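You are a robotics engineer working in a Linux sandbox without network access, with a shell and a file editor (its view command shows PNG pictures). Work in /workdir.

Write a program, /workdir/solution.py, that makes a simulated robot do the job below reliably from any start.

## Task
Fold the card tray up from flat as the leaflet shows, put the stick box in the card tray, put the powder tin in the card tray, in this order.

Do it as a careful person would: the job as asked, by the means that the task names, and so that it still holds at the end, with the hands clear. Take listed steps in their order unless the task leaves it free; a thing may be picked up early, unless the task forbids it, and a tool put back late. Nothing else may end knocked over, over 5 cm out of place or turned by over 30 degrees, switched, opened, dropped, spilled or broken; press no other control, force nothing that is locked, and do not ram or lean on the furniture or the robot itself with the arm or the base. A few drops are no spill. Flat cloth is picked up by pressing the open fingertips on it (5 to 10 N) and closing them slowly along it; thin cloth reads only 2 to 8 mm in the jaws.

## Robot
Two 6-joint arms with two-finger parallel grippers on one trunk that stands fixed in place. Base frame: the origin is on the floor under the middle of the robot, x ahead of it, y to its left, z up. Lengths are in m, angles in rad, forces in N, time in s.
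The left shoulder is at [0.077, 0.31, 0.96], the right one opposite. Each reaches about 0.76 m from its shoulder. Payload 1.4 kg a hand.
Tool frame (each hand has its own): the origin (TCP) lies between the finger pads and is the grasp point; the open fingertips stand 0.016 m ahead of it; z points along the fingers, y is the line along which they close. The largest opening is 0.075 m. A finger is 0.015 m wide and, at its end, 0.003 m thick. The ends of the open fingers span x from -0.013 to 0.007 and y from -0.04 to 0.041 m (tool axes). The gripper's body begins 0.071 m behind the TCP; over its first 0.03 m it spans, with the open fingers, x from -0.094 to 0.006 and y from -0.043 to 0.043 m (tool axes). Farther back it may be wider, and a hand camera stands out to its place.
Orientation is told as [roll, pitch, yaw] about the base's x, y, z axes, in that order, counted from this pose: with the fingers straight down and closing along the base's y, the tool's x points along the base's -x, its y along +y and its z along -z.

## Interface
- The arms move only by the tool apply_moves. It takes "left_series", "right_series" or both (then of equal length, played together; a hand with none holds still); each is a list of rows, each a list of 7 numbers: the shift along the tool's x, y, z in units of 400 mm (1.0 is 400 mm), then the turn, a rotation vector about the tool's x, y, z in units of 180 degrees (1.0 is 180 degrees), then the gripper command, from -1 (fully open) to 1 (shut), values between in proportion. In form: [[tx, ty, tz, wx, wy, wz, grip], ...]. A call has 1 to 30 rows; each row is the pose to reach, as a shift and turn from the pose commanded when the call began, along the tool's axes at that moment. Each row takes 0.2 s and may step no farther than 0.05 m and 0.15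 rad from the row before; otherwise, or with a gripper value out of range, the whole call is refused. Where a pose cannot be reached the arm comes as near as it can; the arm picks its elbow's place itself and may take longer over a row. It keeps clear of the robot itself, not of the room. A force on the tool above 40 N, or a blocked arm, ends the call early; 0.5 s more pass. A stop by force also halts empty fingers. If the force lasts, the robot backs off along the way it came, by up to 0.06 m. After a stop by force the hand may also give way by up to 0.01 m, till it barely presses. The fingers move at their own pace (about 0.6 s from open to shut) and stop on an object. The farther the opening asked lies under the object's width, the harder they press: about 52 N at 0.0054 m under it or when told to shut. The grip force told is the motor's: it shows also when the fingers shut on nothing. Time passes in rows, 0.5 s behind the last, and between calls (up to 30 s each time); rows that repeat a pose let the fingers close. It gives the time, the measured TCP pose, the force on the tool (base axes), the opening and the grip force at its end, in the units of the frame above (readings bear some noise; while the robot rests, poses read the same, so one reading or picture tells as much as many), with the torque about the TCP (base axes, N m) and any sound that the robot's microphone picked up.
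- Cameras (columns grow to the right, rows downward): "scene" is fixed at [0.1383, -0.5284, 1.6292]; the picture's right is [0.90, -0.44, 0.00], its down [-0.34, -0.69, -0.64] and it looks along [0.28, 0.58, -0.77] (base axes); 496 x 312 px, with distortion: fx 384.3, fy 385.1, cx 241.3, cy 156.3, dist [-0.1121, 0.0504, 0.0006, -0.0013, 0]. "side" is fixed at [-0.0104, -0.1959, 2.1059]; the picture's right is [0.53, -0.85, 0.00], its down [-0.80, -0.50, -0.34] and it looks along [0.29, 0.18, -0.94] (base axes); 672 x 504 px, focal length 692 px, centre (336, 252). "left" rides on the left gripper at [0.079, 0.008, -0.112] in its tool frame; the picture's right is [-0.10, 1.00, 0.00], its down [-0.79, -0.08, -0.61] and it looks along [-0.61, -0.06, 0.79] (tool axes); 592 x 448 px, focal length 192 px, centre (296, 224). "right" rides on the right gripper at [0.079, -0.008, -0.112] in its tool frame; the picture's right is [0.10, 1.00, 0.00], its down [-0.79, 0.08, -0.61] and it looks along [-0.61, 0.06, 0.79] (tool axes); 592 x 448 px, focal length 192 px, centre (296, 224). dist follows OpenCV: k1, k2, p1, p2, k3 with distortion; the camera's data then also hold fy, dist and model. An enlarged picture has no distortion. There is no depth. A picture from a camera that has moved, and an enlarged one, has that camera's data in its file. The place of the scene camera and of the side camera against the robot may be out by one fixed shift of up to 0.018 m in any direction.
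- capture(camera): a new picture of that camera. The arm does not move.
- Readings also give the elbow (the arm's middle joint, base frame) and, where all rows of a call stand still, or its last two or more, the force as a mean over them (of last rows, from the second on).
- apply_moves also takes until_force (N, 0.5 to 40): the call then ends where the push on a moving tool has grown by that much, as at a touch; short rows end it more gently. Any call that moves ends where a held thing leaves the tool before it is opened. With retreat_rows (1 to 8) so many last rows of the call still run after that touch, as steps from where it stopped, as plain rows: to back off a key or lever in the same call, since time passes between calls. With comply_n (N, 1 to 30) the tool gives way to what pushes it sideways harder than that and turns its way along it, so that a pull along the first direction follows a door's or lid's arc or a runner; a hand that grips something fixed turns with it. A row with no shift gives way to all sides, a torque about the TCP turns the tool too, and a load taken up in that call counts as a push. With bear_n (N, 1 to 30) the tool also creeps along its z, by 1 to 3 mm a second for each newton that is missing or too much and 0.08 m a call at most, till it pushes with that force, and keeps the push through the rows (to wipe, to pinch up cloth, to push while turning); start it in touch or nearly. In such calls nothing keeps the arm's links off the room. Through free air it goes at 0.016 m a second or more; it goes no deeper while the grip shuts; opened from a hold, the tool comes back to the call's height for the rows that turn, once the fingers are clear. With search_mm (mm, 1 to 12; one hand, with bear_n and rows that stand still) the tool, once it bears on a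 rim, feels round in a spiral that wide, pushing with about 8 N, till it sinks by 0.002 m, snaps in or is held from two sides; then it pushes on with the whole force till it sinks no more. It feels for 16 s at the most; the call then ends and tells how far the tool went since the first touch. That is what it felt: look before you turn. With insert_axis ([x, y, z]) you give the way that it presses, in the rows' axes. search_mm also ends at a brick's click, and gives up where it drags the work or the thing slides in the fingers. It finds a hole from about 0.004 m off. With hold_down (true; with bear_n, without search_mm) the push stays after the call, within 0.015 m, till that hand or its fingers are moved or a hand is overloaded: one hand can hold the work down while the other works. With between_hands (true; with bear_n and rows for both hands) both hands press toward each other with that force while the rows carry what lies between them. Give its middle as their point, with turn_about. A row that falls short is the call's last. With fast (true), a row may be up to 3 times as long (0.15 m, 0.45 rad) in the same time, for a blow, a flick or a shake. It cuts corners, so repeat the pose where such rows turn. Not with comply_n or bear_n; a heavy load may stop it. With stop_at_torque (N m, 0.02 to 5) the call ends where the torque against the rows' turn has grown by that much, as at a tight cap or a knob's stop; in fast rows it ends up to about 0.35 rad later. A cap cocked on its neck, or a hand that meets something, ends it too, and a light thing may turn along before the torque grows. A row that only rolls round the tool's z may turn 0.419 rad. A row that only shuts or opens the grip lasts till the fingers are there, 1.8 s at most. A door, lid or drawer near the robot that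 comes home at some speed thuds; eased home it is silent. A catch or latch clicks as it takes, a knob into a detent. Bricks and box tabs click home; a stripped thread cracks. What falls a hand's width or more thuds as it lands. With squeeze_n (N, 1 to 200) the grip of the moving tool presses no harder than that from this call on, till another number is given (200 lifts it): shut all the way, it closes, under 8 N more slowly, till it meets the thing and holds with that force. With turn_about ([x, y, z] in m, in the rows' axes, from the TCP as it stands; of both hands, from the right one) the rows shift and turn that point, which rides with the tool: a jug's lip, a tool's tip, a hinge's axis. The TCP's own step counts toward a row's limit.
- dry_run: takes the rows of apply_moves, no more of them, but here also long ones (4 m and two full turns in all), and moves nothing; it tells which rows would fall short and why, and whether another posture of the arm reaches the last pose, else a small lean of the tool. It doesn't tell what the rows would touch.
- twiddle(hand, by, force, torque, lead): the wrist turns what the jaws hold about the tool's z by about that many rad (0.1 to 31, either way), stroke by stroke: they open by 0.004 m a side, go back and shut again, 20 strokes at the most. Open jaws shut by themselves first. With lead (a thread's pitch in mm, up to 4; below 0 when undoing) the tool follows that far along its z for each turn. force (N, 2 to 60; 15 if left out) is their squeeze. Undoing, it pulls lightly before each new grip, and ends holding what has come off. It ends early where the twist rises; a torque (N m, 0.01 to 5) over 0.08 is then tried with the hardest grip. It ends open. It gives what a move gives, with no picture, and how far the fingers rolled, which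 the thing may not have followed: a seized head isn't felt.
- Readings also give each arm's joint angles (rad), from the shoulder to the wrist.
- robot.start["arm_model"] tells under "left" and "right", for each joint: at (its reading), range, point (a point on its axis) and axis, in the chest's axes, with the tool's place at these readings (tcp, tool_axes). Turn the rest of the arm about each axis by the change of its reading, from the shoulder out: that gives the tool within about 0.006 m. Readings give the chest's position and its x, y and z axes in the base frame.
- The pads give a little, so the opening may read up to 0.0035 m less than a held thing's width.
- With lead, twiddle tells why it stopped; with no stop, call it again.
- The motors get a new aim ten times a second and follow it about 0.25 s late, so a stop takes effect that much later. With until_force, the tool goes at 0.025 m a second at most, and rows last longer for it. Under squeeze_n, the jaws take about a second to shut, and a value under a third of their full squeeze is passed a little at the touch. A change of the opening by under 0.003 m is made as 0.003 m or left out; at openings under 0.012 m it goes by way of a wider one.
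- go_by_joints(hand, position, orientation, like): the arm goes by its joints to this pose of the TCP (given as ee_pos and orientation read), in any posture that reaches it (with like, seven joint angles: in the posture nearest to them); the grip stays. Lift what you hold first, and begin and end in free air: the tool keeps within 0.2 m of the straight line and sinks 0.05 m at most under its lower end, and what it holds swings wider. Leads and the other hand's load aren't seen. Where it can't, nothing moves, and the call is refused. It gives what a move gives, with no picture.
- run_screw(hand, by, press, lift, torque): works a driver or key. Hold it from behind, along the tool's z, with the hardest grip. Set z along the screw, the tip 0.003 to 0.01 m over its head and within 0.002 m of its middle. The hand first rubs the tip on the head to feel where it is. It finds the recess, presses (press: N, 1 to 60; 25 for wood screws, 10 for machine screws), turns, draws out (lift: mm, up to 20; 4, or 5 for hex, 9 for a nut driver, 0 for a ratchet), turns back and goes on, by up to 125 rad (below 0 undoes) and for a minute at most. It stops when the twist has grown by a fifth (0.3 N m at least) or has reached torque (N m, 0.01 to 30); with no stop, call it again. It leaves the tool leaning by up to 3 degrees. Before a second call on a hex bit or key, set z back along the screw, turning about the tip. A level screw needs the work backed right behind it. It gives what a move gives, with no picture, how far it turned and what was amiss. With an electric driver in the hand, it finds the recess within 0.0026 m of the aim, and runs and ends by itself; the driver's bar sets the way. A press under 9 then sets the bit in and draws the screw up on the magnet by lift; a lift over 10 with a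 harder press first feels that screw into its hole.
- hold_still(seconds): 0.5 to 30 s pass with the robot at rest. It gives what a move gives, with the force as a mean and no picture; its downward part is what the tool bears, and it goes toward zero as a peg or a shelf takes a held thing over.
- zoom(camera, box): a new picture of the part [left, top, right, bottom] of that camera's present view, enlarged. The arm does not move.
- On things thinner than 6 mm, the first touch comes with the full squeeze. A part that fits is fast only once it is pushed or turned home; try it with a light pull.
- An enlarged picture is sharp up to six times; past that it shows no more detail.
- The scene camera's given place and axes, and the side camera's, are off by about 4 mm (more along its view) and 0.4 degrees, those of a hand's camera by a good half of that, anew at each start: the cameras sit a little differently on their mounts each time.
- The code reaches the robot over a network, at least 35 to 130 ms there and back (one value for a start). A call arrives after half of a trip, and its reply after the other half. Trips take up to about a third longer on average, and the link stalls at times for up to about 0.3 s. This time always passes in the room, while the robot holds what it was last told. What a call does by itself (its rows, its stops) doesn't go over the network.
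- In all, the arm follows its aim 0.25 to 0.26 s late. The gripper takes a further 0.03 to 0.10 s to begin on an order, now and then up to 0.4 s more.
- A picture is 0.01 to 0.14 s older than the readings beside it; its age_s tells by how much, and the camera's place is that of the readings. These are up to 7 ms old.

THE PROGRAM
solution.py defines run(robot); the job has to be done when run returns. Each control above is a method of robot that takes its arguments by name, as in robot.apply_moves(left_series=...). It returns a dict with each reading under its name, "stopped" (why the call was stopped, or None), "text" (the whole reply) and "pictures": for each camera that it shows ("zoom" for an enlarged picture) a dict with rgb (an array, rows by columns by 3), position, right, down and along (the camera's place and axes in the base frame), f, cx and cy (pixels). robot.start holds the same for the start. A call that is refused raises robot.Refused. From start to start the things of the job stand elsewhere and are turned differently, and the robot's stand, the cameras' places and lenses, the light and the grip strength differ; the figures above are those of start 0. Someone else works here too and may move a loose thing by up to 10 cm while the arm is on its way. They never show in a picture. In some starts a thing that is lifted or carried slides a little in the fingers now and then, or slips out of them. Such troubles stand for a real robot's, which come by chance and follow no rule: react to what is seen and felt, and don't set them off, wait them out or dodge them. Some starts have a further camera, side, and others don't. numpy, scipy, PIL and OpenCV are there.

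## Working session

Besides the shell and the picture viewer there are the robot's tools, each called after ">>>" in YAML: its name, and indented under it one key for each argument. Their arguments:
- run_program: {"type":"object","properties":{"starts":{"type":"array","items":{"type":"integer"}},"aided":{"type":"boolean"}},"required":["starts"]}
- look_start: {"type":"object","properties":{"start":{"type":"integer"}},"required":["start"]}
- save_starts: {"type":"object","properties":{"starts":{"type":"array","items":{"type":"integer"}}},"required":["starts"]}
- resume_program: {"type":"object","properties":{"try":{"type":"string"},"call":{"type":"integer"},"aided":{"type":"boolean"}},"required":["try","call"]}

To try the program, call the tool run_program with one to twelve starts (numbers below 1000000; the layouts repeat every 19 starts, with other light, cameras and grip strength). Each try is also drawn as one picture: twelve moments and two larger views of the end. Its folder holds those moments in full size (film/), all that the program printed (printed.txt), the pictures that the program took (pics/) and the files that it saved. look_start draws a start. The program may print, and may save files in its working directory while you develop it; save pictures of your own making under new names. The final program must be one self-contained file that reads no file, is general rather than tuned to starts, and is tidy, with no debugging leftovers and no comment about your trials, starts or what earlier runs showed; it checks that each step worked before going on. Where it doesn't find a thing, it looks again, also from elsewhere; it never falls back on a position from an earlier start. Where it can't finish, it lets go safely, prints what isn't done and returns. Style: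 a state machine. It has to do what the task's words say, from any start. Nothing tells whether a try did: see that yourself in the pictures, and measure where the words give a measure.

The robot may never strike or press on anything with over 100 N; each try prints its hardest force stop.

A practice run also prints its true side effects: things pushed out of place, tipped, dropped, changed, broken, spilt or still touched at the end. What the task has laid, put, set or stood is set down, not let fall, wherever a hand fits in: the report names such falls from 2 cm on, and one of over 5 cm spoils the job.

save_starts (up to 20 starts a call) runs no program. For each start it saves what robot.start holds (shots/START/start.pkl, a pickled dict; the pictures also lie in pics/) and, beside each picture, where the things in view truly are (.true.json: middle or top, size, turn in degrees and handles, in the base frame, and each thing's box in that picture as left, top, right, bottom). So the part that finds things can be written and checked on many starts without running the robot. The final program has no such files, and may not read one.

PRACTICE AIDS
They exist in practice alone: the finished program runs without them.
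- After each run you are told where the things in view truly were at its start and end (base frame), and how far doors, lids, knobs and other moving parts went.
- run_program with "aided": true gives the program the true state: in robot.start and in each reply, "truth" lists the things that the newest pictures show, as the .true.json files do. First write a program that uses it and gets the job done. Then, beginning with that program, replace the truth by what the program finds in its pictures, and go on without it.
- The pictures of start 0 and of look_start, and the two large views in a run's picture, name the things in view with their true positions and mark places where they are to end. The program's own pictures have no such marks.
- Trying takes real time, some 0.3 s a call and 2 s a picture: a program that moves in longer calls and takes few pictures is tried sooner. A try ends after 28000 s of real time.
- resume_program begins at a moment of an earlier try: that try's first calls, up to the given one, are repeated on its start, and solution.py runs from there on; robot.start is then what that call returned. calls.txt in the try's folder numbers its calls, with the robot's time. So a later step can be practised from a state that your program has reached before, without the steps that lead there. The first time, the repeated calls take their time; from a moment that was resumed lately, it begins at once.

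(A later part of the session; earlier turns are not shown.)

```bash
cd /workdir && sed -n 30,150p src/c_plan.py
```

```text
def fingertip(hold, toward, opening):
    """The tip's gripping edge on the finger that lies to that side."""
    return TIP + V * np.sign(hold[:, 1] @ toward) * opening / 2


def catch_ways(hinge, out, length, hold, press, swing):
    """Gets a finger under a flat edge and swings it up to 30 degrees.

    The fingertip first carries the edge by friction alone, far enough for the crease to keep some
    of the bend, and then comes down again for a deeper bite.
    """
    point = fingertip(hold, out, OPEN)

    def beside(ahead, up, push=0, down=0, pace=20):
        return Way(hinge + out * (length + ahead) + Z * up, hold, OPEN, point, -Z * down - out * push, pace)

    def carry(angle, pace, push=press, lift=1, wait=0):
        ray = swung(out, Z, angle)
        force = lift * swung(out, Z, angle + 90) - push * ray
        return Way(hinge + ray * length, hold, OPEN, point, force, pace, wait)

    return [beside(10, 90), beside(10, 12), beside(6, -2, pace=2), beside(6, -2, 0, 5), beside(0, -2, press, 5, 2),
            carry(0.8, 0.6), carry(6, 4), carry(swing / 2, 8), carry(swing, 8, wait=2),
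            carry(swing / 2, 8, lift=0), carry(8, 8, 0, 0), beside(10, 16, pace=8), beside(10, 5, pace=5),
            beside(0, 5, press - 1, pace=3), carry(10, 4, press - 1), carry(20, 8, press - 1), carry(30, 8, 4)]


def slide_strokes(shift):
    """Draws the flat blank along under pressed fingertips; it trails straight behind them."""
    way_out = unit(shift)
    spot = way_out / max(abs(way_out[0]) / 100, abs(way_out[1]) / 90) + 2 * Z
    for hand, web, lean in itertools.product(HANDS, range(0, 181, 30), (0, 15)):
        def at(point, force=0 * Z, pace=15):
            return Way(point, stance(web, lean * way_out), 0, TIP, force, pace)

        yield Stroke(lean / 5, hand, [at(spot + 85 * Z), at(spot + 12 * Z), at(spot, pace=2), at(spot, -10 * Z),
                                      at(spot, 4.5 * way_out - 10 * Z), at(spot + shift, 4.5 * way_out - 10 * Z, 6),
                                      at(spot + shift), at(spot + shift + 85 * Z)])


def lift_strokes(sv):
    """Swings the floor up by this wall's edge, about the far wall's crease, and grips the wall."""
    out = sv * V
    for hand, u, side in itertools.product(HANDS, (75, 50, 20), (0, 12, 24)):
        hold = turn(V * END[hand] * math.radians(side)) @ stance(90 + 90 * END[hand], 5 * out)
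        hinge = vec(END[hand] * u, -sv * FLOOR_V, 0)
        ways = catch_ways(hinge, out, 2 * FLOOR_V + WALL, hold, 7, 28)
        ways += [Way(hinge + out * ahead + Z * up, hold, opening, fingertip(hold, out, opening), -out * push, 7, wait)
                 for ahead, up, opening, push, wait in ((143, 124, OPEN, 3, 0), (115, 140, OPEN, 1.5, 0),
                                                        (110, 124, OPEN, 1.5, 0), (108, 124, 30, 1.5, 0),
                                                        (82, 124, 0, 1, 6))]
        yield Stroke(side / 5, hand, ways)


def lifted_floor(tray, sv):
    """The block that the blank fills at the top of the lift."""
    rot = tray.rot @ turn(sv * U * math.radians(52))
    return Block(tray.pos + sv * (0.1 * rot[:, 1] - FLOOR_V / 1000 * tray.rot[:, 1]), rot, vec(0.234, 0.07, 0.002))


def drag_strokes(folds):
    """Grips a long wall, to move the tray by it."""
    for hand, sv, u, side in itertools.product(HANDS, (-1, 1), (0, 45), (0, 15, 30)):
        grip = Way(vec(END[hand] * u, sv * FLOOR_V, 24), stance(90 + 90 * END[hand], END[hand] * side * U), 0, pace=3, wait=0.5)
        ways = [Way(grip.at + 22 * sv * V + up * Z, grip.stance, OPEN) for up in (66, 0)]
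        yield Stroke(side / 5 + u / 20 + abs(folds['wall', sv] - 90) / 2, hand, ways + [grip])


def wall_strokes(sv, folds):
    """Pushes a long wall right over. The finger rises with the edge, which would jam on it otherwise."""
    out, start = sv * V, folds['wall', sv]
    for hand, u, side, lean, gap in itertools.product(HANDS, (80, 55, 30), (0, 15), (10, 0, -10), (OPEN, 36)):
        hold = turn(V * END[hand] * math.radians(side)) @ stance(90 + 90 * END[hand], lean * out)

        def touch(angle, radius, shift, push=0, opening=OPEN, wait=0):
            at = vec(END[hand] * u, sv * FLOOR_V, 2) + radius * swung(out, Z, angle) + shift[0] * out + shift[1] * Z
            return Way(at, hold, opening, fingertip(hold, out, opening),
                       push * swung(out, Z, angle + 90 + max(angle - 120, 0) / 2), 7 if push else 15, wait)

        bite = min(22, WALL * math.sin(math.radians(start)) - 1)
        ways = [touch(start, WALL, (14, 65)), touch(start, WALL, (14, -bite)), touch(start, WALL, (1, -bite), 0.5)]
        ways += [touch(angle, WALL, (1, -min(bite, 16)), 2.5) for angle in (35, 50, 70) if angle > start + 5]
        ways += [touch(90, 42, (2, 0), 3.5, gap), touch(115, 42, (2, 0), 4.5, gap), touch(135, 42, (1, 1), 6, gap),
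                 touch(149, 42, (1, 1), 15, gap, 15), touch(130, 42, (1, 1), 3, gap), touch(105, 42, (2, 2), 0, gap),
                 touch(90, 45, (18, 0), 0, gap), touch(90, 95, (18, 0), 0, gap)]
        yield Stroke(side / 5 + (10 - lean) / 5, hand, ways)


def ear_strokes(su, sv, folds):
    """Sweeps an ear in with shut fingers. A touch low down and far out is best: it spares the wall."""
    rise, inward = (swung(sv * V, Z, min(folds['wall', sv], 90) + more) for more in (0, 90))
    root, start = vec(su * EAR_U, sv * FLOOR_V, 0) + 24 * rise, folds['ear', su, sv]
    for web, side, back in itertools.product(range(120, -31, -30), (0, 15, 30), (-8, 0, 12, 24)):
        hold, ways, cost = stance(90 + su * web, (su * side, -back, 0)), [], side / 30 + abs(back) / 24
        blade = BLADE @ hold.T
        blade = blade[blade[:, 2] < 28]
        path = [(start, 14, 66, 0), (start, 14, 0, 0)] + [(angle, 0, 0, 0) for angle in np.linspace(start, 105, 5)]
        for angle, clear, up, wait in path + [(135, 0, 0, 8), (95, 3, 0, 0), (75, 8, 0, 0), (75, 8, 66, 0)]:
            along, push = (swung(su * U, inward, angle + more) for more in (0, 90))
            touch = blade[(blade @ push).argmax()]
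            at = root + (50 - touch @ along / 2) * along - push * (touch @ push + clear) + Z * up
            ways.append(Way(at, hold, 0, force=push * (not clear), pace=12, wait=wait))
            cost += (touch[2] / 20 + touch @ push / 8) * (angle < 40) + max(-touch @ along - 12, 0) / 20
        yield Stroke(cost, LEFT if su < 0 else RIGHT, ways)


def end_stances(su, side):
    for back in (0, 10, 20, 30):
        yield back / 4, turn(U * math.radians(back)) @ stance(90, su * side * U)


def on_flap(su, outer, bend, along, off=0):
    """A point of an inner wall, `off` mm before the face that ends up inside the tray."""
    out, top = su * U, min(0.7 * bend, 90)
    return (out * FLOOR_U + Z * CARD / 2 + OUTER * swung(out, Z, outer) + TOP * swung(out, Z, outer + top)
            + along * swung(out, Z, outer + bend) + off * swung(out, Z, outer + bend - 90))


def raise_strokes(su):
    """Scoops an end flap up, stands it against the long walls and breaks its upper crease."""
```

```bash
cd /workdir && cat src/d_sight.py
```

```text
# ---------------------------------------------------------------------------------- pictures

def sample(image, pixels):
    """The image's two channels at these pixels; NaN outside it."""
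    count = pixels.size // 2
    grid = np.resize(np.clip(pixels, -1e4, 1e4).astype(np.float32), (count // 1024 + 1, 1024, 2))
    found = cv2.remap(image, grid, None, cv2.INTER_LINEAR, borderValue=(np.nan,) * 4)
    return found.reshape(-1, 2)[:count].reshape(pixels.shape)


class View:
    """A picture from a hand's camera, as logarithms of brightness and warmth; NaN where an arm is."""

    def __init__(self, picture, tip, mount=0 * Z, covers=()):
        self.rgb, self.tip = picture['rgb'], tip
        self.focal, self.centre = picture['f'], vec(picture['cx'], picture['cy']) - 0.5
        axes = np.stack([picture[axis] for axis in ('right', 'down', 'along')], 1)
        self.read = Frame(picture['position'] + mount, Rotation.from_matrix(axes).as_matrix())
        red, green, blue = cv2.split(cv2.GaussianBlur(self.rgb.astype(np.float32), (0, 0), 0.6) + 12)
        self.tones = cv2.merge([np.log((red + green + blue) / 3 + 40), np.log((0.7 * red + 0.3 * green) / blue)])
        mask = np.zeros(red.shape, np.uint8)
        for points in covers:
            points = points[(points - self.read.pos) @ self.read.rot[:, 2] > 0.02]
            if len(points) > 2:
                cv2.fillConvexPoly(mask, cv2.convexHull(self.pixels(self.read, points).astype(np.int32)), 1)
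        self.tones[mask > 0] = np.nan

    def camera(self, error, frame=NO_ERROR):
        """Where the camera truly is, in that frame."""
        pos = self.tip + error.pos + error.rot @ (self.read.pos - self.tip)
        return Frame((pos - frame.pos) @ frame.rot, frame.rot.T @ error.rot @ self.read.rot)

    def pixels(self, camera, points):
        local = (points - camera.pos) @ camera.rot
        return local[..., :2] / np.maximum(local[..., 2:], 1e-4) * self.focal + self.centre

    def at(self, camera, points):
        return sample(self.tones, self.pixels(camera, points))


# ---------------------------------------------------------------------------------- finding outlines

# Points on an outline (mm), the way out at each, and a judge of the tones inside less those outside.
# Where the outline faces the camera, it lies `drop` mm lower.
Pattern = namedtuple('Pattern', 'points outward judge drop', defaults=(0,))


def any_step(difference):
    size = np.hypot(difference[..., 0], difference[..., 1])
    return size / (size + 0.12)


def step_of(brighter, warmer):
    return lambda difference: np.clip(difference @ (brighter, warmer), -1, 1)


def lines(judge, count, *sides):
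    return Pattern(np.vstack([np.linspace(start, end, count) for start, end, _ in sides]),
                   np.repeat([outward for _, _, outward in sides], count, 0), judge)


def round_lid(difference):
    """Likes a rim that is even, as print and table edges are not."""
    return any_step(difference) - any_step(difference - np.roll(difference, 1, -2)) / 2


BOX, TIN, LEAFLET = 'stick box', 'powder tin', 'leaflet'
SIZES = {BOX: vec(105, 36, 22), TIN: vec(44, 44, 44)}
LEAFLET_SIZE, LEAFLET_UP = vec(420, 6, 328), swung(Z, V, 35)
AROUND = np.array([swung(U, V, angle) for angle in range(0, 720, 12)])
TOPS = {BOX: lines(step_of(-1, -2), 4, *[((u, sv * 18, 22), (u + 36, sv * 18, 22), sv * V) for u in (-42, 6) for sv in (-1, 1)],
                   *[((su * 52.5, -14, 22), (su * 52.5, 14, 22), su * U) for su in (-1, 1)])._replace(drop=22),
        TIN: Pattern(22 * AROUND + 44 * Z, AROUND, round_lid, np.repeat([0, 44], 30))}
OPEN_FINGERS = lines(any_step, 8, *[(vec(*start) * (1, side, 1), vec(*end) * (1, side, 1), V) for side in (-1, 1) for start, end in (
    ((5, 40.5, 14), (5, 44.4, -8)), ((2.8, 37.4, 16), (-12, 38.5, 16)), ((-14, 38.6, 13), (-26, 38.4, -4)))])
LEAFLET_FOOT = lines(step_of(7, -4), 10, (-200 * U, -10 * U, -V), (10 * U, 200 * U, -V),
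                     *[(su * 210 * U + 10 * LEAFLET_UP, su * 210 * U + 120 * LEAFLET_UP, su * U) for su in (-1, 1)])
CONVINCING = {BOX: 0.4, TIN: 0.25}
WITHIN_REACH = vec(0.46, 0, 0.74)
TABLE_RIM = lines(step_of(0, -5), 40, (-300 * U, 300 * U, V))


def grid(middle, step, *spans):
    return middle + np.stack(np.meshgrid(*(np.arange(-span, span + step / 2, step) for span in spans)), -1).reshape(-1, 3)


def search(sights, pattern, places, yaws, width):
    """For each yaw the score and frame of the place where the pattern fits best; the best of them first."""
    found = []
    for yaw in yaws:
        points, outward = places[:, None] + pattern.points @ yawed(yaw).T / 1000, pattern.outward @ yawed(yaw).T / 1000
        marks = []
        for view, camera in sights:
            rim = points - (pattern.drop * (((camera.pos - points) * outward).sum(-1) > 0))[..., None] * Z / 1000
            marks.append(pattern.judge(view.at(camera, rim - width * outward) - view.at(camera, rim + width * outward)))
        marks = np.hstack(marks)
        scores = np.nansum(marks, 1) / (np.isfinite(marks).sum(1) + len(pattern.points) / 2)
        found.append((scores.max(), Frame(places[scores.argmax()], yawed(yaw))))
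    return sorted(found, key=lambda entry: -entry[0])


def find_mount(view, tool):
    """How far, in tool axes, the camera sits from its given place, judged by the open fingers."""
    shift = 0 * Z
    for step in (0.001, 0.0002):
        shifts = grid(shift, step, *[8 * step] * 3)
        shift = search([(view, view.camera(NO_ERROR, tool))], OPEN_FINGERS, shifts, [0], 0.7)[0][1].pos
    return -shift


def find_thing(sights, name, places):
    """How well the box or the tin was seen, and its block."""
    _, near = search(sights, TOPS[name], places, range(0, 180, 15) if name == BOX else [0], 4)[0]
    yaws = heading(near.rot[:, 0]) + np.arange(-10, 11, 2) if name == BOX else [0]
    score, foot = search(sights, TOPS[name], grid(near.pos, 0.001, 0.008, 0.008, 0), yaws, 2)[0]
    return score, Block(foot.pos + SIZES[name] * Z / 2000, foot.rot, SIZES[name] / 2000)


def find_leaflet(sights, tray):
    """The leaflet leans behind the blank."""
    places = grid(tray.pos + 0.25 * U, 0.012, 0.2, 0.3, 0)
    score, foot = search(sights, LEAFLET_FOOT, places, range(-144, -35, 3), 9)[0]
    return score, Block(foot.pos + foot.rot @ LEAFLET_UP * LEAFLET_SIZE[2] / 2000,
                        foot.rot @ np.stack([U, np.cross(LEAFLET_UP, U), LEAFLET_UP], 1), LEAFLET_SIZE / 2000)


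def find_rims(sights, tray):
    """Those of the table's front and side edges that are in sight, as frames whose v points off the table."""
    def rim(yaw):
        return search(sights, TABLE_RIM, tray.pos + np.outer(np.arange(0.08, 0.7, 0.005), yawed(yaw) @ V), [yaw], 6)[0]

    tables = [[rim(yaw + side) for side in (0, 90, 180)] for yaw in range(-50, 51)]
    return [frame for score, frame in max(tables, key=lambda table: sum(score for score, _ in table)) if score > 0.15]


# ---------------------------------------------------------------------------------- following the tray

# Short pieces of the tray's edges. Each is a band between two `rims`, which are one line at a crease.
Edges = namedtuple('Edges', 'rims along outward panel fluted')
Match = namedtuple('Match', 'seen rims pixels normal offsets strength worth')
PIECE = 0.009
NAMES = list(panels(dict.fromkeys(HINGES, 0)))
CUT_SIDES = {'wall': (1,), 'ear': (1, 2, 3, 4, 5), 'outer': (0, 2), 'inner': (0, 1, 2)}


def tray_edges(folds):
    rows = []

    def add(start, end, across, outward, tabs=False, fluted=False):
        count = round(math.dist(start, end) / PIECE)
        middles = start + np.outer((np.arange(count) + 0.5) / count, end - start)
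        middles += tabs * 0.0032 * np.outer(abs(abs(middles[:, 1]) - 0.035) < 0.013, outward)
        rows.append(np.hstack([middles + across, middles - across,
                               np.tile([*(end - start) / count, *outward, NAMES.index(name), fluted], (count, 1))]))

    for name, (corners, axes) in panels(folds).items():
        ahead, hinge, normal = axes.T
        for side in CUT_SIDES.get(name[0], ()):
            start, end = corners[side], corners[(side + 1) % len(corners)]
            step, tabs = unit(end - start) @ axes, (name[0], side) == ('inner', 1)
            add(start, end, normal * CARD / 2000, hinge * step[0] - ahead * step[1], tabs, side < 3 and not tabs)
        if name in folds:
            half = min(folds[name], 120) / 2
            for depth in (1 / math.cos(math.radians(half)), -1):
                shift = swung(normal, ahead, half) * depth * CARD / 2000
                add(corners[0] + shift, corners[1 if name[0] == 'ear' else 3] + shift, 0 * Z, 0 * Z)
        else:
            for su, sv in itertools.product((-1, 1), repeat=2):
                add(vec(su * 102.3, sv * 21.3, CARD) / 1000, vec(su * 102.3, sv * 49.2, CARD) / 1000, 0.0023 * U, Z)
    rows = np.vstack(rows)
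    return Edges(rows[:, :6].reshape(-1, 2, 3), rows[:, 6:9], rows[:, 9:12], rows[:, 12].astype(int), rows[:, 13] > 0)


def behind_card(points, eye, sheets, reach):
    """Which rays from the eye meet one of the sheets before `reach` times the way to the points."""
    hidden, rays = np.zeros(len(points), bool), points - eye
    for corners, axes in sheets:
        share = (corners[0] - eye) @ axes[:, 2] / (rays @ axes[:, 2] + 1e-12)
        hits, outline = (eye + rays * share[:, None]) @ axes[:, :2], corners @ axes[:, :2]
        outward = (np.roll(outline, -1, 0) - outline) @ [[0, 1], [-1, 0]]
        hidden |= (share > 0) & (share < reach) & (hits @ outward.T < (outline * outward).sum(1)).all(1)
    return hidden


def edges_from(eye, folds):
    """The tray's edges from there: the rims that show, a way across, which are in sight and which are outline."""
    edges, sheets = tray_edges(folds), panels(folds).values()
    rays = edges.rims.mean(1) - eye
    nearer = np.linalg.norm(edges.rims - eye, axis=2).argmin(1)
    rims = np.stack([nearer, np.where((edges.outward * rays).sum(1) < 0, 1 - nearer, nearer)], 1)
    edges = edges._replace(rims=np.take_along_axis(edges.rims, rims[..., None], 1))
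    points, across = edges.rims.mean(1) - 0.001 * unit(rays), unit(np.cross(edges.along, rays))
    bent = np.array([folds.get(name, 0) > 25 for name in NAMES])[edges.panel]
    shown = (edges.outward.any(1) | bent) & ~behind_card(points, eye, sheets, 1)
    before, beyond = (behind_card(points + way * across, eye, sheets, 9) for way in (-0.005, 0.005))
    return edges, rims, across * np.where(beyond, -1, 1)[:, None], shown, before != beyond


def match_edges(view, camera, folds, reach):
    """For each piece in sight, how much the picture looks like it at offsets of up to `reach` pixels."""
    edges, rims, across, shown, outline = edges_from(camera.pos, folds)
    seen = np.flatnonzero(shown & np.isfinite(view.at(camera, edges.rims.mean(1))[:, 0]))
    ends, along = edges.rims[seen], edges.along[seen]
    line = view.pixels(camera, ends.mean(1)[:, None] + along[:, None] * np.linspace(-0.4, 0.4, 5)[:, None])
    pixels, normal = line[:, 2], unit((across[seen] @ camera.rot)[:, :2])
    half = np.minimum(abs(((view.pixels(camera, ends[:, 0]) - pixels) * normal).sum(1)), 5)
    offsets = np.arange(-reach - 9, reach + 9.1, 0.5)
    patch = sample(view.tones, line[:, :, None] + offsets[:, None] * normal[:, None, None])
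    profile, flutes = patch.mean(1), patch[:, :, 18:-18, 0].var(1)
    if not len(seen):
        raise Trouble('the tray is out of sight')

    def at(shift):
        columns = np.arange(18, len(offsets) - 18) + 2 * shift[:, None]
        return sample(profile, np.stack(np.broadcast_arrays(columns, np.arange(len(seen))[:, None]), -1))

    strength = sum(any_step((at(rim + 0.8) - at(rim - 0.8)) * (1, 1.5)) for rim in (-half, half)) / 2
    cooler = (at(-half - 2.5) - at(half + 2.5))[..., 1] / 0.25
    strength *= np.where(outline[seen, None], np.clip(0.4 + cooler, 0.1, 1), np.clip(1.6 - abs(cooler), 0.3, 1))
    strength = np.maximum(strength, ((half > 1.5) & edges.fluted[seen])[:, None] * flutes / (flutes + 0.02))
    # Pieces that fall on one another in the picture share their say.
    apart, run = pixels - pixels[:, None], (line[:, 4] - line[:, 0]) / 0.8
    overlap = (np.maximum(1 - abs(apply(apart, run)) / (run ** 2).sum(1)[:, None], 0)
               * np.exp(-(apply(apart, normal) / (2.5 + half + half[:, None])) ** 2) * (normal @ normal.T) ** 4)
    worth = np.minimum(np.linalg.norm(run, axis=1) / 8, 1.5) / overlap.sum(1)
    return Match(seen, rims[seen], pixels, normal, offsets[18:-18], np.nan_to_num(strength), worth)


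class Fit:
    """Fits the hand's error (6), the tray's place (4) and its folds to a view, each within its spread."""

    def __init__(self, view, error, tray, folds, spread):
        self.view, self.error, self.tray, self.folds, self.spread = view, error, tray, folds, spread
        self.change = np.zeros(len(spread))

    def state(self, more=0):
        change = self.change + more
        return (Frame(self.error.pos + change[:3] / 1000, turn(np.radians(change[3:6])) @ self.error.rot),
                Frame(self.tray.pos + change[6:9] / 1000, yawed(change[9]) @ self.tray.rot),
                {hinge: self.folds[hinge] + step for hinge, step in zip(HINGES, change[10:])})

    def match(self, reach, angles=()):
        error, tray, folds = self.state()
        return match_edges(self.view, self.view.camera(error, tray), folds | dict(angles), reach)

    def rate(self, reach, angles=()):
        match = self.match(reach, angles)
        return (np.minimum(match.strength.max(1), 0.6) - 0.27) @ match.worth

    def slopes(self, match):
        """Pixels that each piece moves sideways for a unit of each unknown."""
        columns, rims = [], tray_edges(self.state()[2]).rims
        for index, nudge in enumerate(np.eye(len(self.change)) / 100):
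            error, tray, folds = self.state(nudge)
            moved = tray_edges(folds).rims if index >= 10 else rims
            pixels = self.view.pixels(self.view.camera(error, tray), moved[match.seen[:, None], match.rims].mean(1))
            columns.append(100 * ((pixels - match.pixels) * match.normal).sum(1))
        return np.stack(columns, 1)

    def refine(self, reaches=(28, 12, 5)):
        """Each round starts from several guesses, draws each to the nearest edges and keeps the best."""
        for reach in reaches:
            match = self.match(reach)
            slopes, prior = self.slopes(match), np.diag(self.spread ** -2)
            peaks = match.strength * (match.strength >= cv2.dilate(match.strength, np.ones((1, 7))))
            order = np.argsort(-peaks)[:, :reach // 3 + 2]
            offsets, peaks = match.offsets[order], np.minimum(np.take_along_axis(peaks, order, 1), 0.6)
            steps = np.random.default_rng(0).normal(size=(2 * reach, len(prior))) * self.spread * reach / 28
            steps[0] = 0
            for blur in np.geomspace(reach / 3, max(reach / 12, 0.8), 12):
                weights = peaks ** 4 * np.exp(-((offsets - (steps @ slopes.T)[..., None]) / blur) ** 2 / 2)
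                weights *= match.worth[:, None] / (weights.sum(2, keepdims=True) + 0.015)
                information = slopes.T * weights.sum(2)[:, None] @ slopes / (2 + blur ** 2) + prior
                pull = (weights * offsets).sum(2) @ slopes / (2 + blur ** 2) - self.change @ prior
                steps = np.linalg.solve(information, pull[..., None])[..., 0]
            best = np.argmax(weights.sum((1, 2)) - ((self.change + steps) ** 2 @ prior).sum(1) / 4)
            self.change = self.change + steps[best]
        match = self.match(1)
        self.doubt = np.sqrt(np.linalg.inv(information[best]).diagonal())
        self.found, self.panel = match.strength.max(1) > 0.33, tray_edges(self.folds).panel[match.seen]
        self.score = self.rate(1)
        return self

    def scan(self, hinges, trials):
        """Tries other angles for these hinges, and keeps the best if it is clearly better."""
        trials = [dict(zip(hinges, np.ravel(angles))) for angles in trials]
        best, bar = self, self.score + 0.5
        scores = vec(*(self.rate(4, angles) for angles in trials)) - self.rate(4)
        for index in np.argsort(-scores)[:min(3, sum(scores > 0))]:
            rival = Fit(self.view, self.error, self.tray, self.folds | trials[index], self.spread.copy())
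            columns = [10 + HINGES.index(hinge) for hinge in hinges]
            rival.change += self.change
            rival.change[columns], rival.spread[columns] = 0, 8
            if rival.refine((10, 5)).score > bar:
                best, bar = rival, rival.score
        return best

    def lost(self, *names):
        """Whether these panels are in sight but not where they are thought to be."""
        found = self.found[np.isin(self.panel, [NAMES.index(name) for name in names])]
        return len(found) > 5 and found.mean() < 0.55


def likely_places(view, error, tray, folds, span, turns):
    """Places round the tray's last one where its outline parts warm card from cool table."""
    edges, _, across, shown, outline = edges_from(view.camera(error, tray).pos, folds)
    pieces = np.flatnonzero(shown & outline)[::2]
    pattern = Pattern(1000 * edges.rims[pieces].mean(1), across[pieces], step_of(0, 5))
    yaws = heading(tray.rot[:, 0]) + np.arange(-turns, turns + 1, 4)
    return [place for _, place in search([(view, view.camera(error))], pattern, grid(tray.pos, 0.01, span, span, 0), yaws, 8)[:3]]


class Eyes:
    """Keeps the world, and each hand's error against its readings, up to date from the hands' cameras."""

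    LEAST_DOUBT = vec(1.5, 1.5, 1.5, 0.6, 0.6, 0.6, 1.5, 1.5, 0.2, 0.6, *[2] * len(HINGES))
    ADRIFT = vec(3, 3, 3, 1.5, 1.5, 1.5, 15, 15, 0, 5, *[5] * len(HINGES))

    def __init__(self, arms, world):
        self.arms, self.world = arms, world
        self.error, self.mount = dict.fromkeys(HANDS, NO_ERROR), {}
        self.hand_doubt = dict.fromkeys(HANDS, vec(6, 6, 6, 3, 3, 3))
        self.tray_doubt, self.unseen = vec(30, 30, 10, 8, *[0] * len(HINGES)), set()

    def view(self, hand):
        arms = self.arms
        picture, tool = arms.call('capture', camera=hand)['pictures'][hand], Frame(*arms.pose(hand))
        tip = tool.pos + tool.rot @ TIP / 1000
        if hand not in self.mount:
            self.mount[hand] = find_mount(View(picture, tip), tool)
        own, other = (arm_covers(each, joints(each, *arms.pose(each)), arms.opening(each), margin)
                      for each, margin in ((hand, 0.006), (OTHER[hand], 0.008)))
        return View(picture, tip, tool.rot @ self.mount[hand], own[:4] + other)

    def expect(self, folds=(), slide=4):
        """Notes what a stroke should have done, and that it may have slid the tray by so many mm."""
        self.world.folds.update(folds)
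        self.unseen.update(folds)
        self.tray_doubt = np.maximum(self.tray_doubt, [slide, slide, 0, slide / 3] + [8 if hinge in folds else 3 for hinge in HINGES])

    def look(self, hand):
        """Finds the tray anew. Gives the view and its camera's true place."""
        world, view, error = self.world, self.view(hand), self.error[hand]
        spread = np.maximum(np.r_[self.hand_doubt[hand], self.tray_doubt], self.LEAST_DOUBT)

        def fits(places):
            return [Fit(view, error, place, world.folds, np.maximum(spread, self.ADRIFT)).refine() for place in places]

        if world.tray is None:
            rivals = fits(likely_places(view, error, Frame(WITHIN_REACH, yawed(-90)), world.folds, 0.28, 48))
            fit = max(rivals, key=lambda rival: rival.score)
        else:
            fit = Fit(view, error, world.tray, world.folds, spread).refine()
            lost = fit.found.mean() < 0.75 or self.tray_doubt[0] > 10
            rivals = fits([world.tray] + (likely_places(view, error, world.tray, world.folds, 0.13, 24) if lost else []))
            fit = max([fit] + [rival for rival in rivals if rival.score > fit.score + 3], key=lambda rival: rival.score)
        fit = self.find_folds(fit)
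        if fit.found.mean() < 0.5:
            raise Trouble(f'the {hand} camera does not find the tray')
        self.error[hand], world.tray, world.folds = fit.state()
        self.hand_doubt[hand], self.tray_doubt = fit.doubt[:6], fit.doubt[6:]
        self.unseen = {hinge for hinge in self.unseen if fit.found[fit.panel == NAMES.index(hinge)].sum() < 7}
        return view, view.camera(self.error[hand])

    def find_folds(self, fit):
        for hinge in HINGES[:6]:
            if hinge in self.unseen or fit.lost(hinge):
                fit = fit.scan([hinge], range(-15 * (hinge[0] == 'ear'), 112, 3))
            elif hinge[0] == 'wall' and fit.folds[hinge] > 50:
                fit = fit.scan([hinge], fit.folds[hinge] + np.arange(-12, 13, 3))
        for flap in (HINGES[6:9], HINGES[9:]):
            if flap[0] in self.unseen or fit.lost(*flap):
                fit = fit.scan(flap, [(outer, bend / 2, bend / 2) for outer in range(0, 91, 5) for bend in range(0, 181, 10)])
        return fit

    def locate(self, name, sights, span):
        """Finds the box or the tin within `span` of where it was, or of the tray. Tells whether it did."""
        world = self.world
        middle = world.things.get(name, world.tray).pos * (1, 1, 0) + world.tray.pos * Z
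        places = grid(middle, 0.008 if name == BOX else 0.005, span, span, 0)
        free = (world.on_table(places) > -0.02) & (world.before_leaflet(places) > 0.01) & (abs(places[:, 0] - 0.52) < 0.34)
        if name == TIN:
            free &= block_gap(places, world.things[BOX]) > 0.015
        score, block = find_thing(sights, name, places[free])
        if score > CONVINCING[name]:
            world.things[name] = block
        return score > CONVINCING[name]
```

```bash
cd /workdir && cat src/e_job.py src/y_truth.py; cat tools/mk.sh tools/last.sh
```

```text
# ---------------------------------------------------------------------------------- the hands

LOOKOUTS = (vec(0.27, 0.17, 1.0), 0), (vec(0.3, 0.17, 1.07), 25), (vec(0.34, 0.36, 1.02), 25)
PACKED_AT = {BOX: vec(-28, 0, CARD), TIN: vec(58, 0, CARD)}
GENTLE = 10
CRAMPED = -12


class Hands:
    """Carries out plans: one hand pins or holds the tray while the other makes a stroke."""

    def __init__(self, arms, world, eyes):
        self.arms, self.world, self.eyes = arms, world, eyes
        self.holder = self.hold = None

    def goal(self, hand, way):
        return goal_of(self.world.tray, way, self.eyes.error[hand])

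    def move(self, hand, ways, **options):
        arms, rows = self.arms, []
        for number, way in enumerate(ways, 1):
            rows += arms.line(rows[-1] if rows else arms.goal[hand], self.goal(hand, way), way.pace)
            if way.wait or number == len(ways):
                arms.play(hand, rows, **options)
                rows = []
            if way.wait:
                arms.call('hold_still', seconds=way.wait)

    @staticmethod
    def parking(hand):
        return Goal(vec(0.28, -0.34 * END[hand], 0.94), stance(-30 * END[hand]), 0)

    def travel(self, hand, goal):
        """Through free air, by the joints: straight there if that is clear, else higher or by the parking place."""
        arms, obstacles = self.arms, self.world.obstacles()
        start, other = arms.goal[hand], arms.goal[OTHER[hand]]
        standing = arm_balls(OTHER[hand], joints(OTHER[hand], other.pos, other.rot), other.opening)
        raised = [g._replace(pos=g.pos + 0.04 * Z) for g in (start, goal)]
        park, routes = self.parking(hand), []
        for via in ([], raised, [park], [raised[0], park, raised[1]]):
            knots = [joints(hand, g.pos, g.rot) for g in (start, *via, goal)]
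            q = np.vstack([np.linspace(a, b, math.ceil(np.linalg.norm(b - a) / 0.07) + 2)[1:]
                           for a, b in zip(knots, knots[1:])])
            balls = arm_balls(hand, q, goal.opening)
            room = np.minimum(self.world.room(q, balls, obstacles), 1000 * arm_gap(balls, standing))
            routes.append((room.min(), q))
            if room.min() >= min(room[0], room[-1], ROOMY) - 2:
                break
        q = max(routes, key=lambda route: route[0])[1]
        arms.play(hand, [Goal(pos, rot, goal.opening) for pos, rot in zip(*limbs(hand, q)[2:])])

    def park(self, hand):
        if math.dist(self.arms.goal[hand].pos, self.parking(hand).pos) > 0.001:
            self.travel(hand, self.parking(hand))
            self.arms.anchor(hand)

    def let_go(self, hand, aside=0 * Z):
        """Eases off, opens if it holds something, rises clear of the walls and parks."""
        arms = self.arms
        if hand == self.holder:
            self.holder = self.hold = None
        arms.nudge(hand)
        if arms.holds(hand):
            arms.nudge(hand, aside, min(OPEN, arms.opening(hand) + 48 + 2 * np.linalg.norm(aside)), 4)
            arms.call('hold_still', seconds=0.5)
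        arms.nudge(hand, Z * max(0, 105 - 1000 * (arms.goal[hand].pos - self.world.tray.pos)[2]))
        self.park(hand)

    def unpin(self):
        if self.holder:
            self.let_go(self.holder)
            self.eyes.expect()

    def pin(self, hand, way):
        if hand != self.holder or not same_hold(way, self.hold):
            self.unpin()
            self.park(OTHER[hand])
            gripping = way.at[2] > 20
            light = way._replace(force=0 * Z, opening=50 if gripping else way.opening, pace=12)
            self.hover(hand, light._replace(at=way.at * vec(1, 1, 0) + 85 * Z))
            if gripping:
                self.move(hand, [light, light._replace(opening=0, wait=0.5)], squeeze_n=200)
                if not self.arms.holds(hand):
                    raise Trouble('the fingers missed the wall')
            else:
                self.move(hand, [light._replace(at=way.at + 12 * Z), light._replace(pace=2)])
            self.eyes.expect()
        self.holder, self.hold = hand, way
        self.move(hand, [way])

    def hover(self, hand, way):
        """Goes to a way in free air, and follows the tray till it is seen to lie as thought."""
        for _ in range(3):
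            self.travel(hand, self.goal(hand, way))
            self.eyes.look(hand)
            off = math.dist(self.goal(hand, way).pos, self.arms.goal[hand].pos)
            if off < 0.008:
                return
            if off > 0.025:
                break
        raise Trouble('the tray is not where it was')

    def begin(self, plan):
        """Pins the tray and brings the working hand to its stroke's second way. Gives that hand."""
        if plan.room < CRAMPED:
            raise Trouble('there is no room for the hands')
        if plan.pin:
            self.pin(OTHER[plan.hand], plan.pin)
        else:
            self.unpin()
            self.park(OTHER[plan.hand])
        self.hover(plan.hand, plan.ways[0])
        self.move(plan.hand, plan.ways[:2])
        self.eyes.look(plan.hand)
        return plan.hand

    def work(self, plan):
        self.move(self.begin(plan), plan.ways[2:])

    def check(self, hand, folds):
        """Looks from the parking place at what a stroke has done."""
        self.eyes.expect(folds)
        self.park(hand)
        self.eyes.look(hand)


# ---------------------------------------------------------------------------------- the job

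class Job:
    """A state machine: each state is a method, and what is seen after it decides on the next."""

    TRIES = 5

    def __init__(self, robot):
        self.arms, self.world = Arms(robot), World()
        self.eyes = Eyes(self.arms, self.world)
        self.hands = Hands(self.arms, self.world, self.eyes)
        self.cleared, self.seated = set(), set()

    def run(self):
        state, visits = self.next_state(), Counter()
        while state and visits[state] < self.TRIES * (4 if state == (self.recover,) else 1):
            visits[state] += 1
            try:
                state[0](*state[1:])
                state = self.next_state()
            except Trouble as trouble:
                print(f'{state[0].__name__}: {trouble}')
                state = (self.recover,)
        self.finish()

    def next_state(self):
        world, folds = self.world, self.world.folds
        if world.bench is None:
            return self.survey,
        if not self.folded():
            for name in world.in_the_way(world.bench):
                if name not in self.cleared:
                    return self.clear_away, name
            if min(folds['wall', -1], folds['wall', 1]) < 12:
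                return self.crease_walls,
            if world.off_bench() > 40:
                return self.move_tray,
        for sv in (-1, 1):
            if folds['wall', sv] < 74:
                return self.fold_wall, sv
        for su in (1, -1):
            if not self.latched(su):
                for sv in (-1, 1):
                    if folds['ear', su, sv] < 60:
                        return self.fold_ear, su, sv
                return (self.raise_end if folds['outer', su] < 30 else self.roll_end), su
            if su not in self.seated:
                return self.seat_end, su
        for name in SIZES:
            if not world.packed(name):
                return self.pack, name
        return None

    def latched(self, su):
        folds = self.world.folds
        return folds['outer', su] > 78 and folds['top', su] + folds['inner', su] > 160

    def folded(self):
        return self.latched(-1) and self.latched(1)

    def survey(self):
        """Finds the blank, the leaflet, the table's edges and the two things, and chooses where to fold."""
        arms, world, eyes = self.arms, self.world, self.eyes
        sights = []
        for pos, lean in LOOKOUTS:
            for hand in HANDS:
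                lookout = Goal(pos * (1, -END[hand], 1), stance(0, -lean * U), 0 if sights else OPEN)
                arms.play(hand, arms.line(arms.goal[hand], lookout, 30))
            sights += [eyes.look(hand) for hand in HANDS]
            if len(sights) > 2:
                world.things[LEAFLET], world.rims = find_leaflet(sights, world.tray)[1], find_rims(sights, world.tray)
                if all(eyes.locate(name, sights, 0.6) for name in SIZES):
                    return world.choose_bench()
        raise Trouble('the box or the tin is not to be seen')

    def clear_away(self, name):
        self.carry(name, self.world.in_tray(self.world.free_place(name, self.world.bench)[1]))
        self.cleared.add(name)

    def crease_walls(self):
        """Lifts the blank against one pinned wall and lays it down by the other, which creases both."""
        world, hands = self.world, self.hands
        plans = {sv: world.plan(lift_strokes(sv), WALL_PINS[-sv], [lifted_floor(world.tray, sv)]) for sv in (1, -1)}
        sv = max(plans, key=lambda side: plans[side].score)
        if plans[sv].room < 0 and world.off_bench() > 40:
            return self.slide_blank()
        hand, grip = plans[sv].hand, plans[sv].ways[-1]._replace(force=0 * Z, wait=0)
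        hands.work(plans[sv])
        self.eyes.expect({('wall', sv): 0, ('wall', -sv): 0})
        if not self.arms.holds(hand):
            raise Trouble('the edge slipped off the finger')
        hands.unpin()
        hinge = vec(grip.at[0], -sv * FLOOR_V, 30)
        hands.move(hand, [grip._replace(at=hinge + 2 * FLOOR_V * swung(sv * V, Z, angle)) for angle in (35, 20, 0)])
        self.eyes.expect({('wall', sv): 90, ('wall', -sv): 25}, 15)
        self.drag(hand, sv, 50)

    def slide_blank(self):
        world = self.world
        plan = world.plan(slide_strokes(world.in_tray(world.bench).pos))
        self.hands.work(plan)
        world.tray = world.tray._replace(pos=between(world.tray, world.bench, 0.7).pos)
        self.eyes.expect(slide=30)
        self.hands.check(plan.hand, {})

    def move_tray(self):
        plan = self.world.plan(drag_strokes(self.world.folds))
        sv = int(np.sign(plan.ways[-1].at[1]))
        rest = self.world.folds['wall', sv]
        self.hands.work(plan)
        self.eyes.expect({('wall', sv): 90}, 15)
        if not self.arms.holds(plan.hand):
            raise Trouble('the fingers missed the wall')
        self.drag(plan.hand, sv, rest)

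    def drag(self, hand, sv, rest):
        """Slides the tray to the bench by the wall in this hand, which will spring back to `rest`."""
        arms, world, eyes = self.arms, self.world, self.eyes
        eyes.look(OTHER[hand])
        for _ in range(3):
            if world.off_bench() > 15:
                goal, spin = arms.goal[hand], world.bench.rot @ world.tray.rot.T
                to = Goal(goal.pos * Z + (world.bench.pos + spin @ (goal.pos - world.tray.pos)) * (1, 1, 0), spin @ goal.rot, 0)
                world.tray = world.bench._replace(pos=world.bench.pos * (1, 1, 0) + world.tray.pos * Z)
                eyes.expect(slide=20)
                arms.play(hand, arms.line(goal, to, 8))
                eyes.look(OTHER[hand])
        self.hands.let_go(hand, (90 - rest) / 2.2 * sv * world.tray.rot[:, 1])
        self.hands.check(hand, {('wall', sv): rest})

    def fold_wall(self, sv):
        world = self.world
        swept = [block for angle in (90, 115, 145) for block in panel_blocks(world.tray, world.folds | {('wall', sv): angle}).values()]
        plan = world.plan(wall_strokes(sv, world.folds), FLOOR_PINS, swept)
        self.hands.work(plan)
        self.hands.check(plan.hand, {('wall', sv): 85, ('ear', -1, sv): -10, ('ear', 1, sv): -10})

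    def fold_ear(self, su, sv):
        plan = self.world.plan(ear_strokes(su, sv, self.world.folds | {('wall', sv): 86}), WALL_GRIPS[sv], held=self.hands.hold)
        self.hands.work(plan)
        self.hands.check(plan.hand, {('ear', su, sv): 78})

    def raise_end(self, su):
        """The holding hand tips the tray a little, so that a finger gets under the flat end flap."""
        hands = self.hands
        plan = self.world.plan(raise_strokes(su), TRAY_GRIPS, held=hands.hold)
        hand = hands.begin(plan)
        level, tip, pivot = plan.pin._replace(force=0 * Z, pace=6), turn(-su * V * math.radians(4)), -su * FLOOR_U * U
        hands.move(OTHER[hand], [level, level._replace(at=pivot + tip @ (level.at - pivot) + 12 * Z, stance=tip @ level.stance)])
        hands.move(hand, plan.ways[2:3])
        hands.move(OTHER[hand], [level, plan.pin])
        hands.move(hand, plan.ways[3:])
        hands.check(hand, {('outer', su): 50, ('top', su): 14, ('inner', su): 2})

    def roll_end(self, su):
        """After the pinch, the fingers slide down the double wall in a light grip, which sinks the tabs."""
        hands = self.hands
        plan = self.world.plan(roll_strokes(su, self.world.folds), TRAY_GRIPS, held=hands.hold)
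        hand, pinch, clicks = plan.hand, plan.ways[-1]._replace(wait=0.5), self.arms.clicks
        self.seated.discard(su)
        hands.work(plan)
        hands.move(hand, [pinch, pinch._replace(force=-10 * Z), pinch._replace(force=-15 * Z)], squeeze_n=10)
        hands.let_go(hand)
        if self.arms.clicks > clicks:
            self.world.folds.update({('ear', su, -1): 90, ('ear', su, 1): 90})
        angles = (90, 82, 97) if self.arms.clicks > clicks else (52, 55, 60)
        hands.check(hand, {(name, su): angle for name, angle in zip(('outer', 'top', 'inner'), angles)})

    def seat_end(self, su):
        plan = self.world.plan(seat_strokes(su))
        self.hands.work(plan)
        self.hands.check(plan.hand, {('top', su): 89, ('inner', su): 91})
        self.seated.add(su)

    def pack(self, name):
        self.carry(name, Frame(PACKED_AT[name], np.eye(3)))

    def carry(self, name, end):
        """Picks a thing up once it is seen to lie under the hand, sets it down and looks for it there."""
        arms, world, eyes, hands = self.arms, self.world, self.eyes, self.hands
        hands.unpin()
        for _ in range(5):
            plan = world.plan(carry_strokes(name, world.in_tray(world.things[name]), end), touched=[name])
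            hand, above = plan.hand, hands.goal(plan.hand, plan.ways[0])
            if plan.room < CRAMPED:
                raise Trouble(f'the {name} is out of reach')
            if math.dist(above.pos, arms.goal[hand].pos) < 0.012:
                break
            hands.park(OTHER[hand])
            hands.travel(hand, above)
            self.seek(name, hand)
        else:
            raise Trouble(f'the {name} does not stay in one place')
        hands.move(hand, plan.ways[:3], squeeze_n=GENTLE)
        if arms.opening(hand) < 15:
            raise Trouble(f'the fingers missed the {name}')
        hands.move(hand, plan.ways[3:4])
        hands.travel(hand, hands.goal(hand, plan.ways[4]))
        eyes.look(hand)
        thing = world.things[name]
        world.things[name] = Block(world.tray.pos + world.tray.rot @ end.pos / 1000 + thing.half * Z, world.tray.rot @ end.rot, thing.half)
        hands.move(hand, plan.ways[4:])
        self.seek(name, hand)
        hands.park(hand)

    def seek(self, name, hand):
        """Looks for a thing from where this hand is, then with both hands from the lookouts."""
        view = self.eyes.view(hand)
        if any(self.eyes.locate(name, [(view, view.camera(self.eyes.error[hand]))], span) for span in (0.025, 0.13)):
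            return
        sights = []
        for (pos, lean), each in itertools.product(LOOKOUTS, (hand, OTHER[hand])):
            self.hands.travel(each, Goal(pos * (1, -END[each], 1), stance(0, -lean * U), 0))
            sights.append(self.eyes.look(each))
            if len(sights) > 1 and self.eyes.locate(name, sights, 0.5):
                return
        raise Trouble(f'the {name} is not to be seen')

    def recover(self):
        """Frees both hands, the working one first, and looks at the tray afresh."""
        if self.world.bench is not None:
            for hand in sorted(HANDS, key=lambda each: each == self.hands.holder):
                self.hands.let_go(hand)
            self.eyes.expect({} if self.folded() else self.world.folds, 15)
            for hand in HANDS:
                self.eyes.look(hand)

    def finish(self):
        undone = [f'the {name} is not in the tray' for name in SIZES if name not in self.world.things or not self.world.packed(name)]
        undone = ['the tray is not folded'] * (not self.folded()) + undone
        print('Not done: ' + '; '.join(undone) if undone else 'Done.')


def run(robot):
    Job(robot).run()


# ---- dev only: logging against the truth, resume
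import pickle, os, json, glob, copy, time, traceback
np.set_printoptions(precision=3, suppress=True, linewidth=160)
OLD={}
exec(open('/workdir/dev/lib0.py').read()+open('/workdir/dev/vis0.py').read(),OLD)
STATE=None; STOP_AFTER=None; SLOW=(); MAX_TROUBLE=4
I=lambda v:np.round(v).astype(int)
def say(*a): open('out.txt','a').write(re.sub(r' +',' ',' '.join(str(x) for x in a).replace('array','').replace('np.float64','')).replace('[ ','[')+'\n')
def plain(x):
    if isinstance(x,tuple) and hasattr(x,'_fields'): return ('NT',type(x).__name__,[plain(v) for v in x])
    if isinstance(x,dict): return {k:plain(v) for k,v in x.items()}
    if isinstance(x,(list,tuple)): return type(x)(plain(v) for v in x)
    return copy.copy(x)
def rich(x):
    if isinstance(x,tuple) and len(x)==3 and isinstance(x[0],str) and x[0]=='NT': return globals()[x[1]](*[rich(v) for v in x[2]])
    if isinstance(x,dict): return {k:rich(v) for k,v in x.items()}
    if isinstance(x,(list,tuple)): return type(x)(rich(v) for v in x)
    return copy.copy(x)
def parts(j): return dict(job=j,arms=j.arms,world=j.world,eyes=j.eyes,hands=j.hands)
def snap(j): return plain({n:{k:v for k,v in vars(o).items() if k not in('robot','reading','arms','world','eyes','hands')} for n,o in parts(j).items()})
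def restore(j,st):
    for n,o in parts(j).items(): vars(o).update(rich(st[n]))
def true_folds(T):
    a={}; fl=-1 if T['card tray']['yaw']>0 else 1
    for n,t in T.items():
        if 'now' not in t or not n.startswith('card tray'): continue
        w=n.split()[2:]; su=fl*(1 if 'right' in w else -1); sv=fl*(1 if 'back' in w else -1)
        a[('ear',su,sv) if 'ear' in w else ('outer',su) if 'outer' in w else ('inner',su) if 'inner' in w else ('top',su) if 'top' in w else ('wall',sv)]=t['now']
    return a
def fold_text(a):
    d=lambda *k:'%d'%round(a[k]) if k in a else '?'
    return ('W %s %s'%(d('wall',-1),d('wall',1))+''.join(' %s e %s %s o %s %s %s'%('LR'[su>0],d('ear',su,-1),d('ear',su,1),d('outer',su),d('top',su),d('inner',su)) for su in (-1,1))).replace(' o 0 0 0','').replace(' L e 0 0 R',' R').replace(' R e 0 0','')
class Spy:
    def __init__(s,robot): s.r=robot; s.start=robot.start; s.Refused=robot.Refused; s.n=0; s.log=[]; s.T=OLD['truth'](robot.start); s.marks={}; s.looks=[]; s.state=''; s.bad=0
    def __getattr__(s,name):
        def f(**k):
            s.n+=1; r=getattr(s.r,name)(**k); s.T.update(OLD['truth'](r)); q={a:b for a,b in r.items() if a!='truth'}
            if r.get('pictures'): q['pictures']={c:{a:b for a,b in p.items() if a!='rgb'} for c,p in r['pictures'].items()}
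            s.log.append(dict(n=s.n,name=name,r=q,T=dict(s.T),state=s.state,goal=plain(J.arms.goal)))
            if r.get('heard'): say(' ',s.n,'HEARD',r['heard'])
            for key in r:
                if 'reach' in key or 'clear' in key: say(' ',s.n,key,str(r[key])[-90:])
            return r
        return f
class Enough(Exception): pass
def wrap(cls,name):
    def deco(f):
        old=getattr(cls,name); g=lambda s,*a,**k:f(old,s,*a,**k); g.__name__=name; setattr(cls,name,g)
    return deco
def belief_error(lim=7):
    T=SPY.T
    if not T or J.world.tray is None or FAKE: return ''
    c,R=OLD['tray_truth'](T); t=J.world.tray; d=I((t.pos-c)@R*1000); yaw=math.degrees(rotvec(R.T@t.rot)[2]); tf=true_folds(T)
    bad=[f"{k[0][0]}{''.join('-+'[x>0] for x in k[1:])}={J.world.folds[k]:.0f}/{tf[k]:.0f}" for k in tf if abs(J.world.folds[k]-tf[k])>(lim if k[0] in('wall','outer') else 2*lim)]
    off=d-getattr(J.arms.robot.r,'d0',d); SPY.r.d0=d-off*.85
    if abs(off).max()>5: bad.append(f'tray{I(off)}')
    for n in SIZES:
        if n in J.world.things and n in T and math.dist(J.world.things[n].pos[:2]-t.pos[:2]+c[:2],T[n]['centre'][:2])>.012 and lim<7: bad.append(f"{n}{I(1000*(J.world.things[n].pos-t.pos+c-T[n]['centre']))}")
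    return 'ERR '+' '.join(bad) if bad else ''
def status():
    T=SPY.T
    if not T or FAKE: t=J.world.tray; return fold_text(J.world.folds)+f' @{I(t.pos[:2]*1000)} {heading(t.rot[:,1]):.0f}' if t else ''
    c,R=OLD['tray_truth'](T); return fold_text(true_folds(T))+f" @{I(c[:2]*1000)} {heading(R[:,1]):.0f}"+(f" tilt {T['card tray']['tilt']}" if T['card tray']['tilt']>1 else '')
def instrument():
    for name in 'survey clear_away crease_walls move_tray fold_wall fold_ear raise_end roll_end seat_end pack recover'.split():
        @wrap(Job,name)
        def _(old,s,*a):
            SPY.marks[SPY.n]=snap(s); SPY.state=old.__name__+''.join(' '+str(x) for x in a); n=SPY.n; SPY.plan=''
            try: old(s,*a)
            except Trouble as t:
                say(n,SPY.state,SPY.plan,'TROUBLE',SPY.n,t,'|',status()); SPY.bad+=1
                if SPY.bad>=MAX_TROUBLE: raise Enough()
                raise
            say(n,SPY.state,SPY.plan,'|',status(),belief_error(6))
            if STOP_AFTER and SPY.state.startswith(STOP_AFTER): raise Enough()
    @wrap(Hands,'begin')
    def _(old,s,p):
        st=lambda w:f"{I(w.at[:2])}{round(heading(-w.stance[:,0]))}{I(np.degrees(-w.stance[:2,2]))}"
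        SPY.plan=f"room {p.room:.0f} {p.hand[0]} {st(p.ways[1])}"+(f" pin {st(p.pin)}" if p.pin else ''); return old(s,p)
    @wrap(Eyes,'look')
    def _(old,s,h):
        SPY.looks.append((SPY.n+1,h,snap(J))); r=old(s,h); e=belief_error()
        if e and e!=vars(SPY).get('lasterr'): say('   ',SPY.n,h[0],e)
        SPY.lasterr=e; return r
    @wrap(Hands,'move')
    def _(old,s,h,ways,**o):
        if not(SLOW and SPY.state.startswith(SLOW) and len(ways)>3): return old(s,h,ways,**o)
        for w in ways:
            old(s,h,[w],**o); p,R=s.arms.pose(h); dp,E=s.eyes.error[h]; c,Rt=s.world.tray
            say('  ',SPY.n,h[0],I(w.at),I(Rt.T@((p+dp-c)*1000+R@TIP+E@R@(w.point-TIP))-w.at),'F',I(Rt.T@s.arms.reading[h+'_force']),'w%.0f'%s.arms.opening(h),status())
def main(j): j.run()
def run(robot):
    global SPY,J,FAKE
    FAKE=type(robot).__name__=='Fake'; SPY=Spy(robot); J=Job(SPY); t=time.time(); c=time.process_time()
    if STATE:
        L=pickle.load(open(glob.glob(f'/workdir/runs/{STATE[0]}*/log.pkl')[0],'rb')); restore(J,L['marks'][STATE[1]]); SPY.n=STATE[1]; SPY.T=[e for e in L['log'] if e['n']==STATE[1]][0]['T']|SPY.T
    if not hasattr(Job,'done_'): instrument(); Job.done_=1
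    try: main(J)
    except Enough: pass
    except Exception: say(traceback.format_exc()[-900:])
    finally:
        SPY.marks[SPY.n]=snap(J); say('END',SPY.n,'sim %.0f real %.0f cpu %.0f'%(J.arms.reading['time_s'],time.time()-t,time.process_time()-c))
        if not FAKE: pickle.dump(dict(log=SPY.log,marks=SPY.marks,looks=SPY.looks),open('log.pkl','wb'))
#!/bin/bash
# mk.sh ["python lines appended"]
cd /workdir; cat src/[a-y]_*.py > solution.py; echo "$1" >> solution.py; python3 -m py_compile solution.py
#!/bin/bash
cd /workdir; for d in $(ls -d runs/* | tail -${1:-1}); do echo "== $d"; cat $d/out.txt | ${2:-cat}; done
```

```bash
cd /workdir && python3 - <<'E'
s=open('src/y_truth.py').read()
s=s.replace("off=d-getattr(J.arms.robot.r,'d0',d); SPY.r.d0=d-off*.85","off=d-vars(SPY).get('d0',d); SPY.d0=d-off*.85")
open('src/y_truth.py','w').write(s)
E
tools/mk.sh "MAX_TROUBLE=3"
```

```text
(no output)
```

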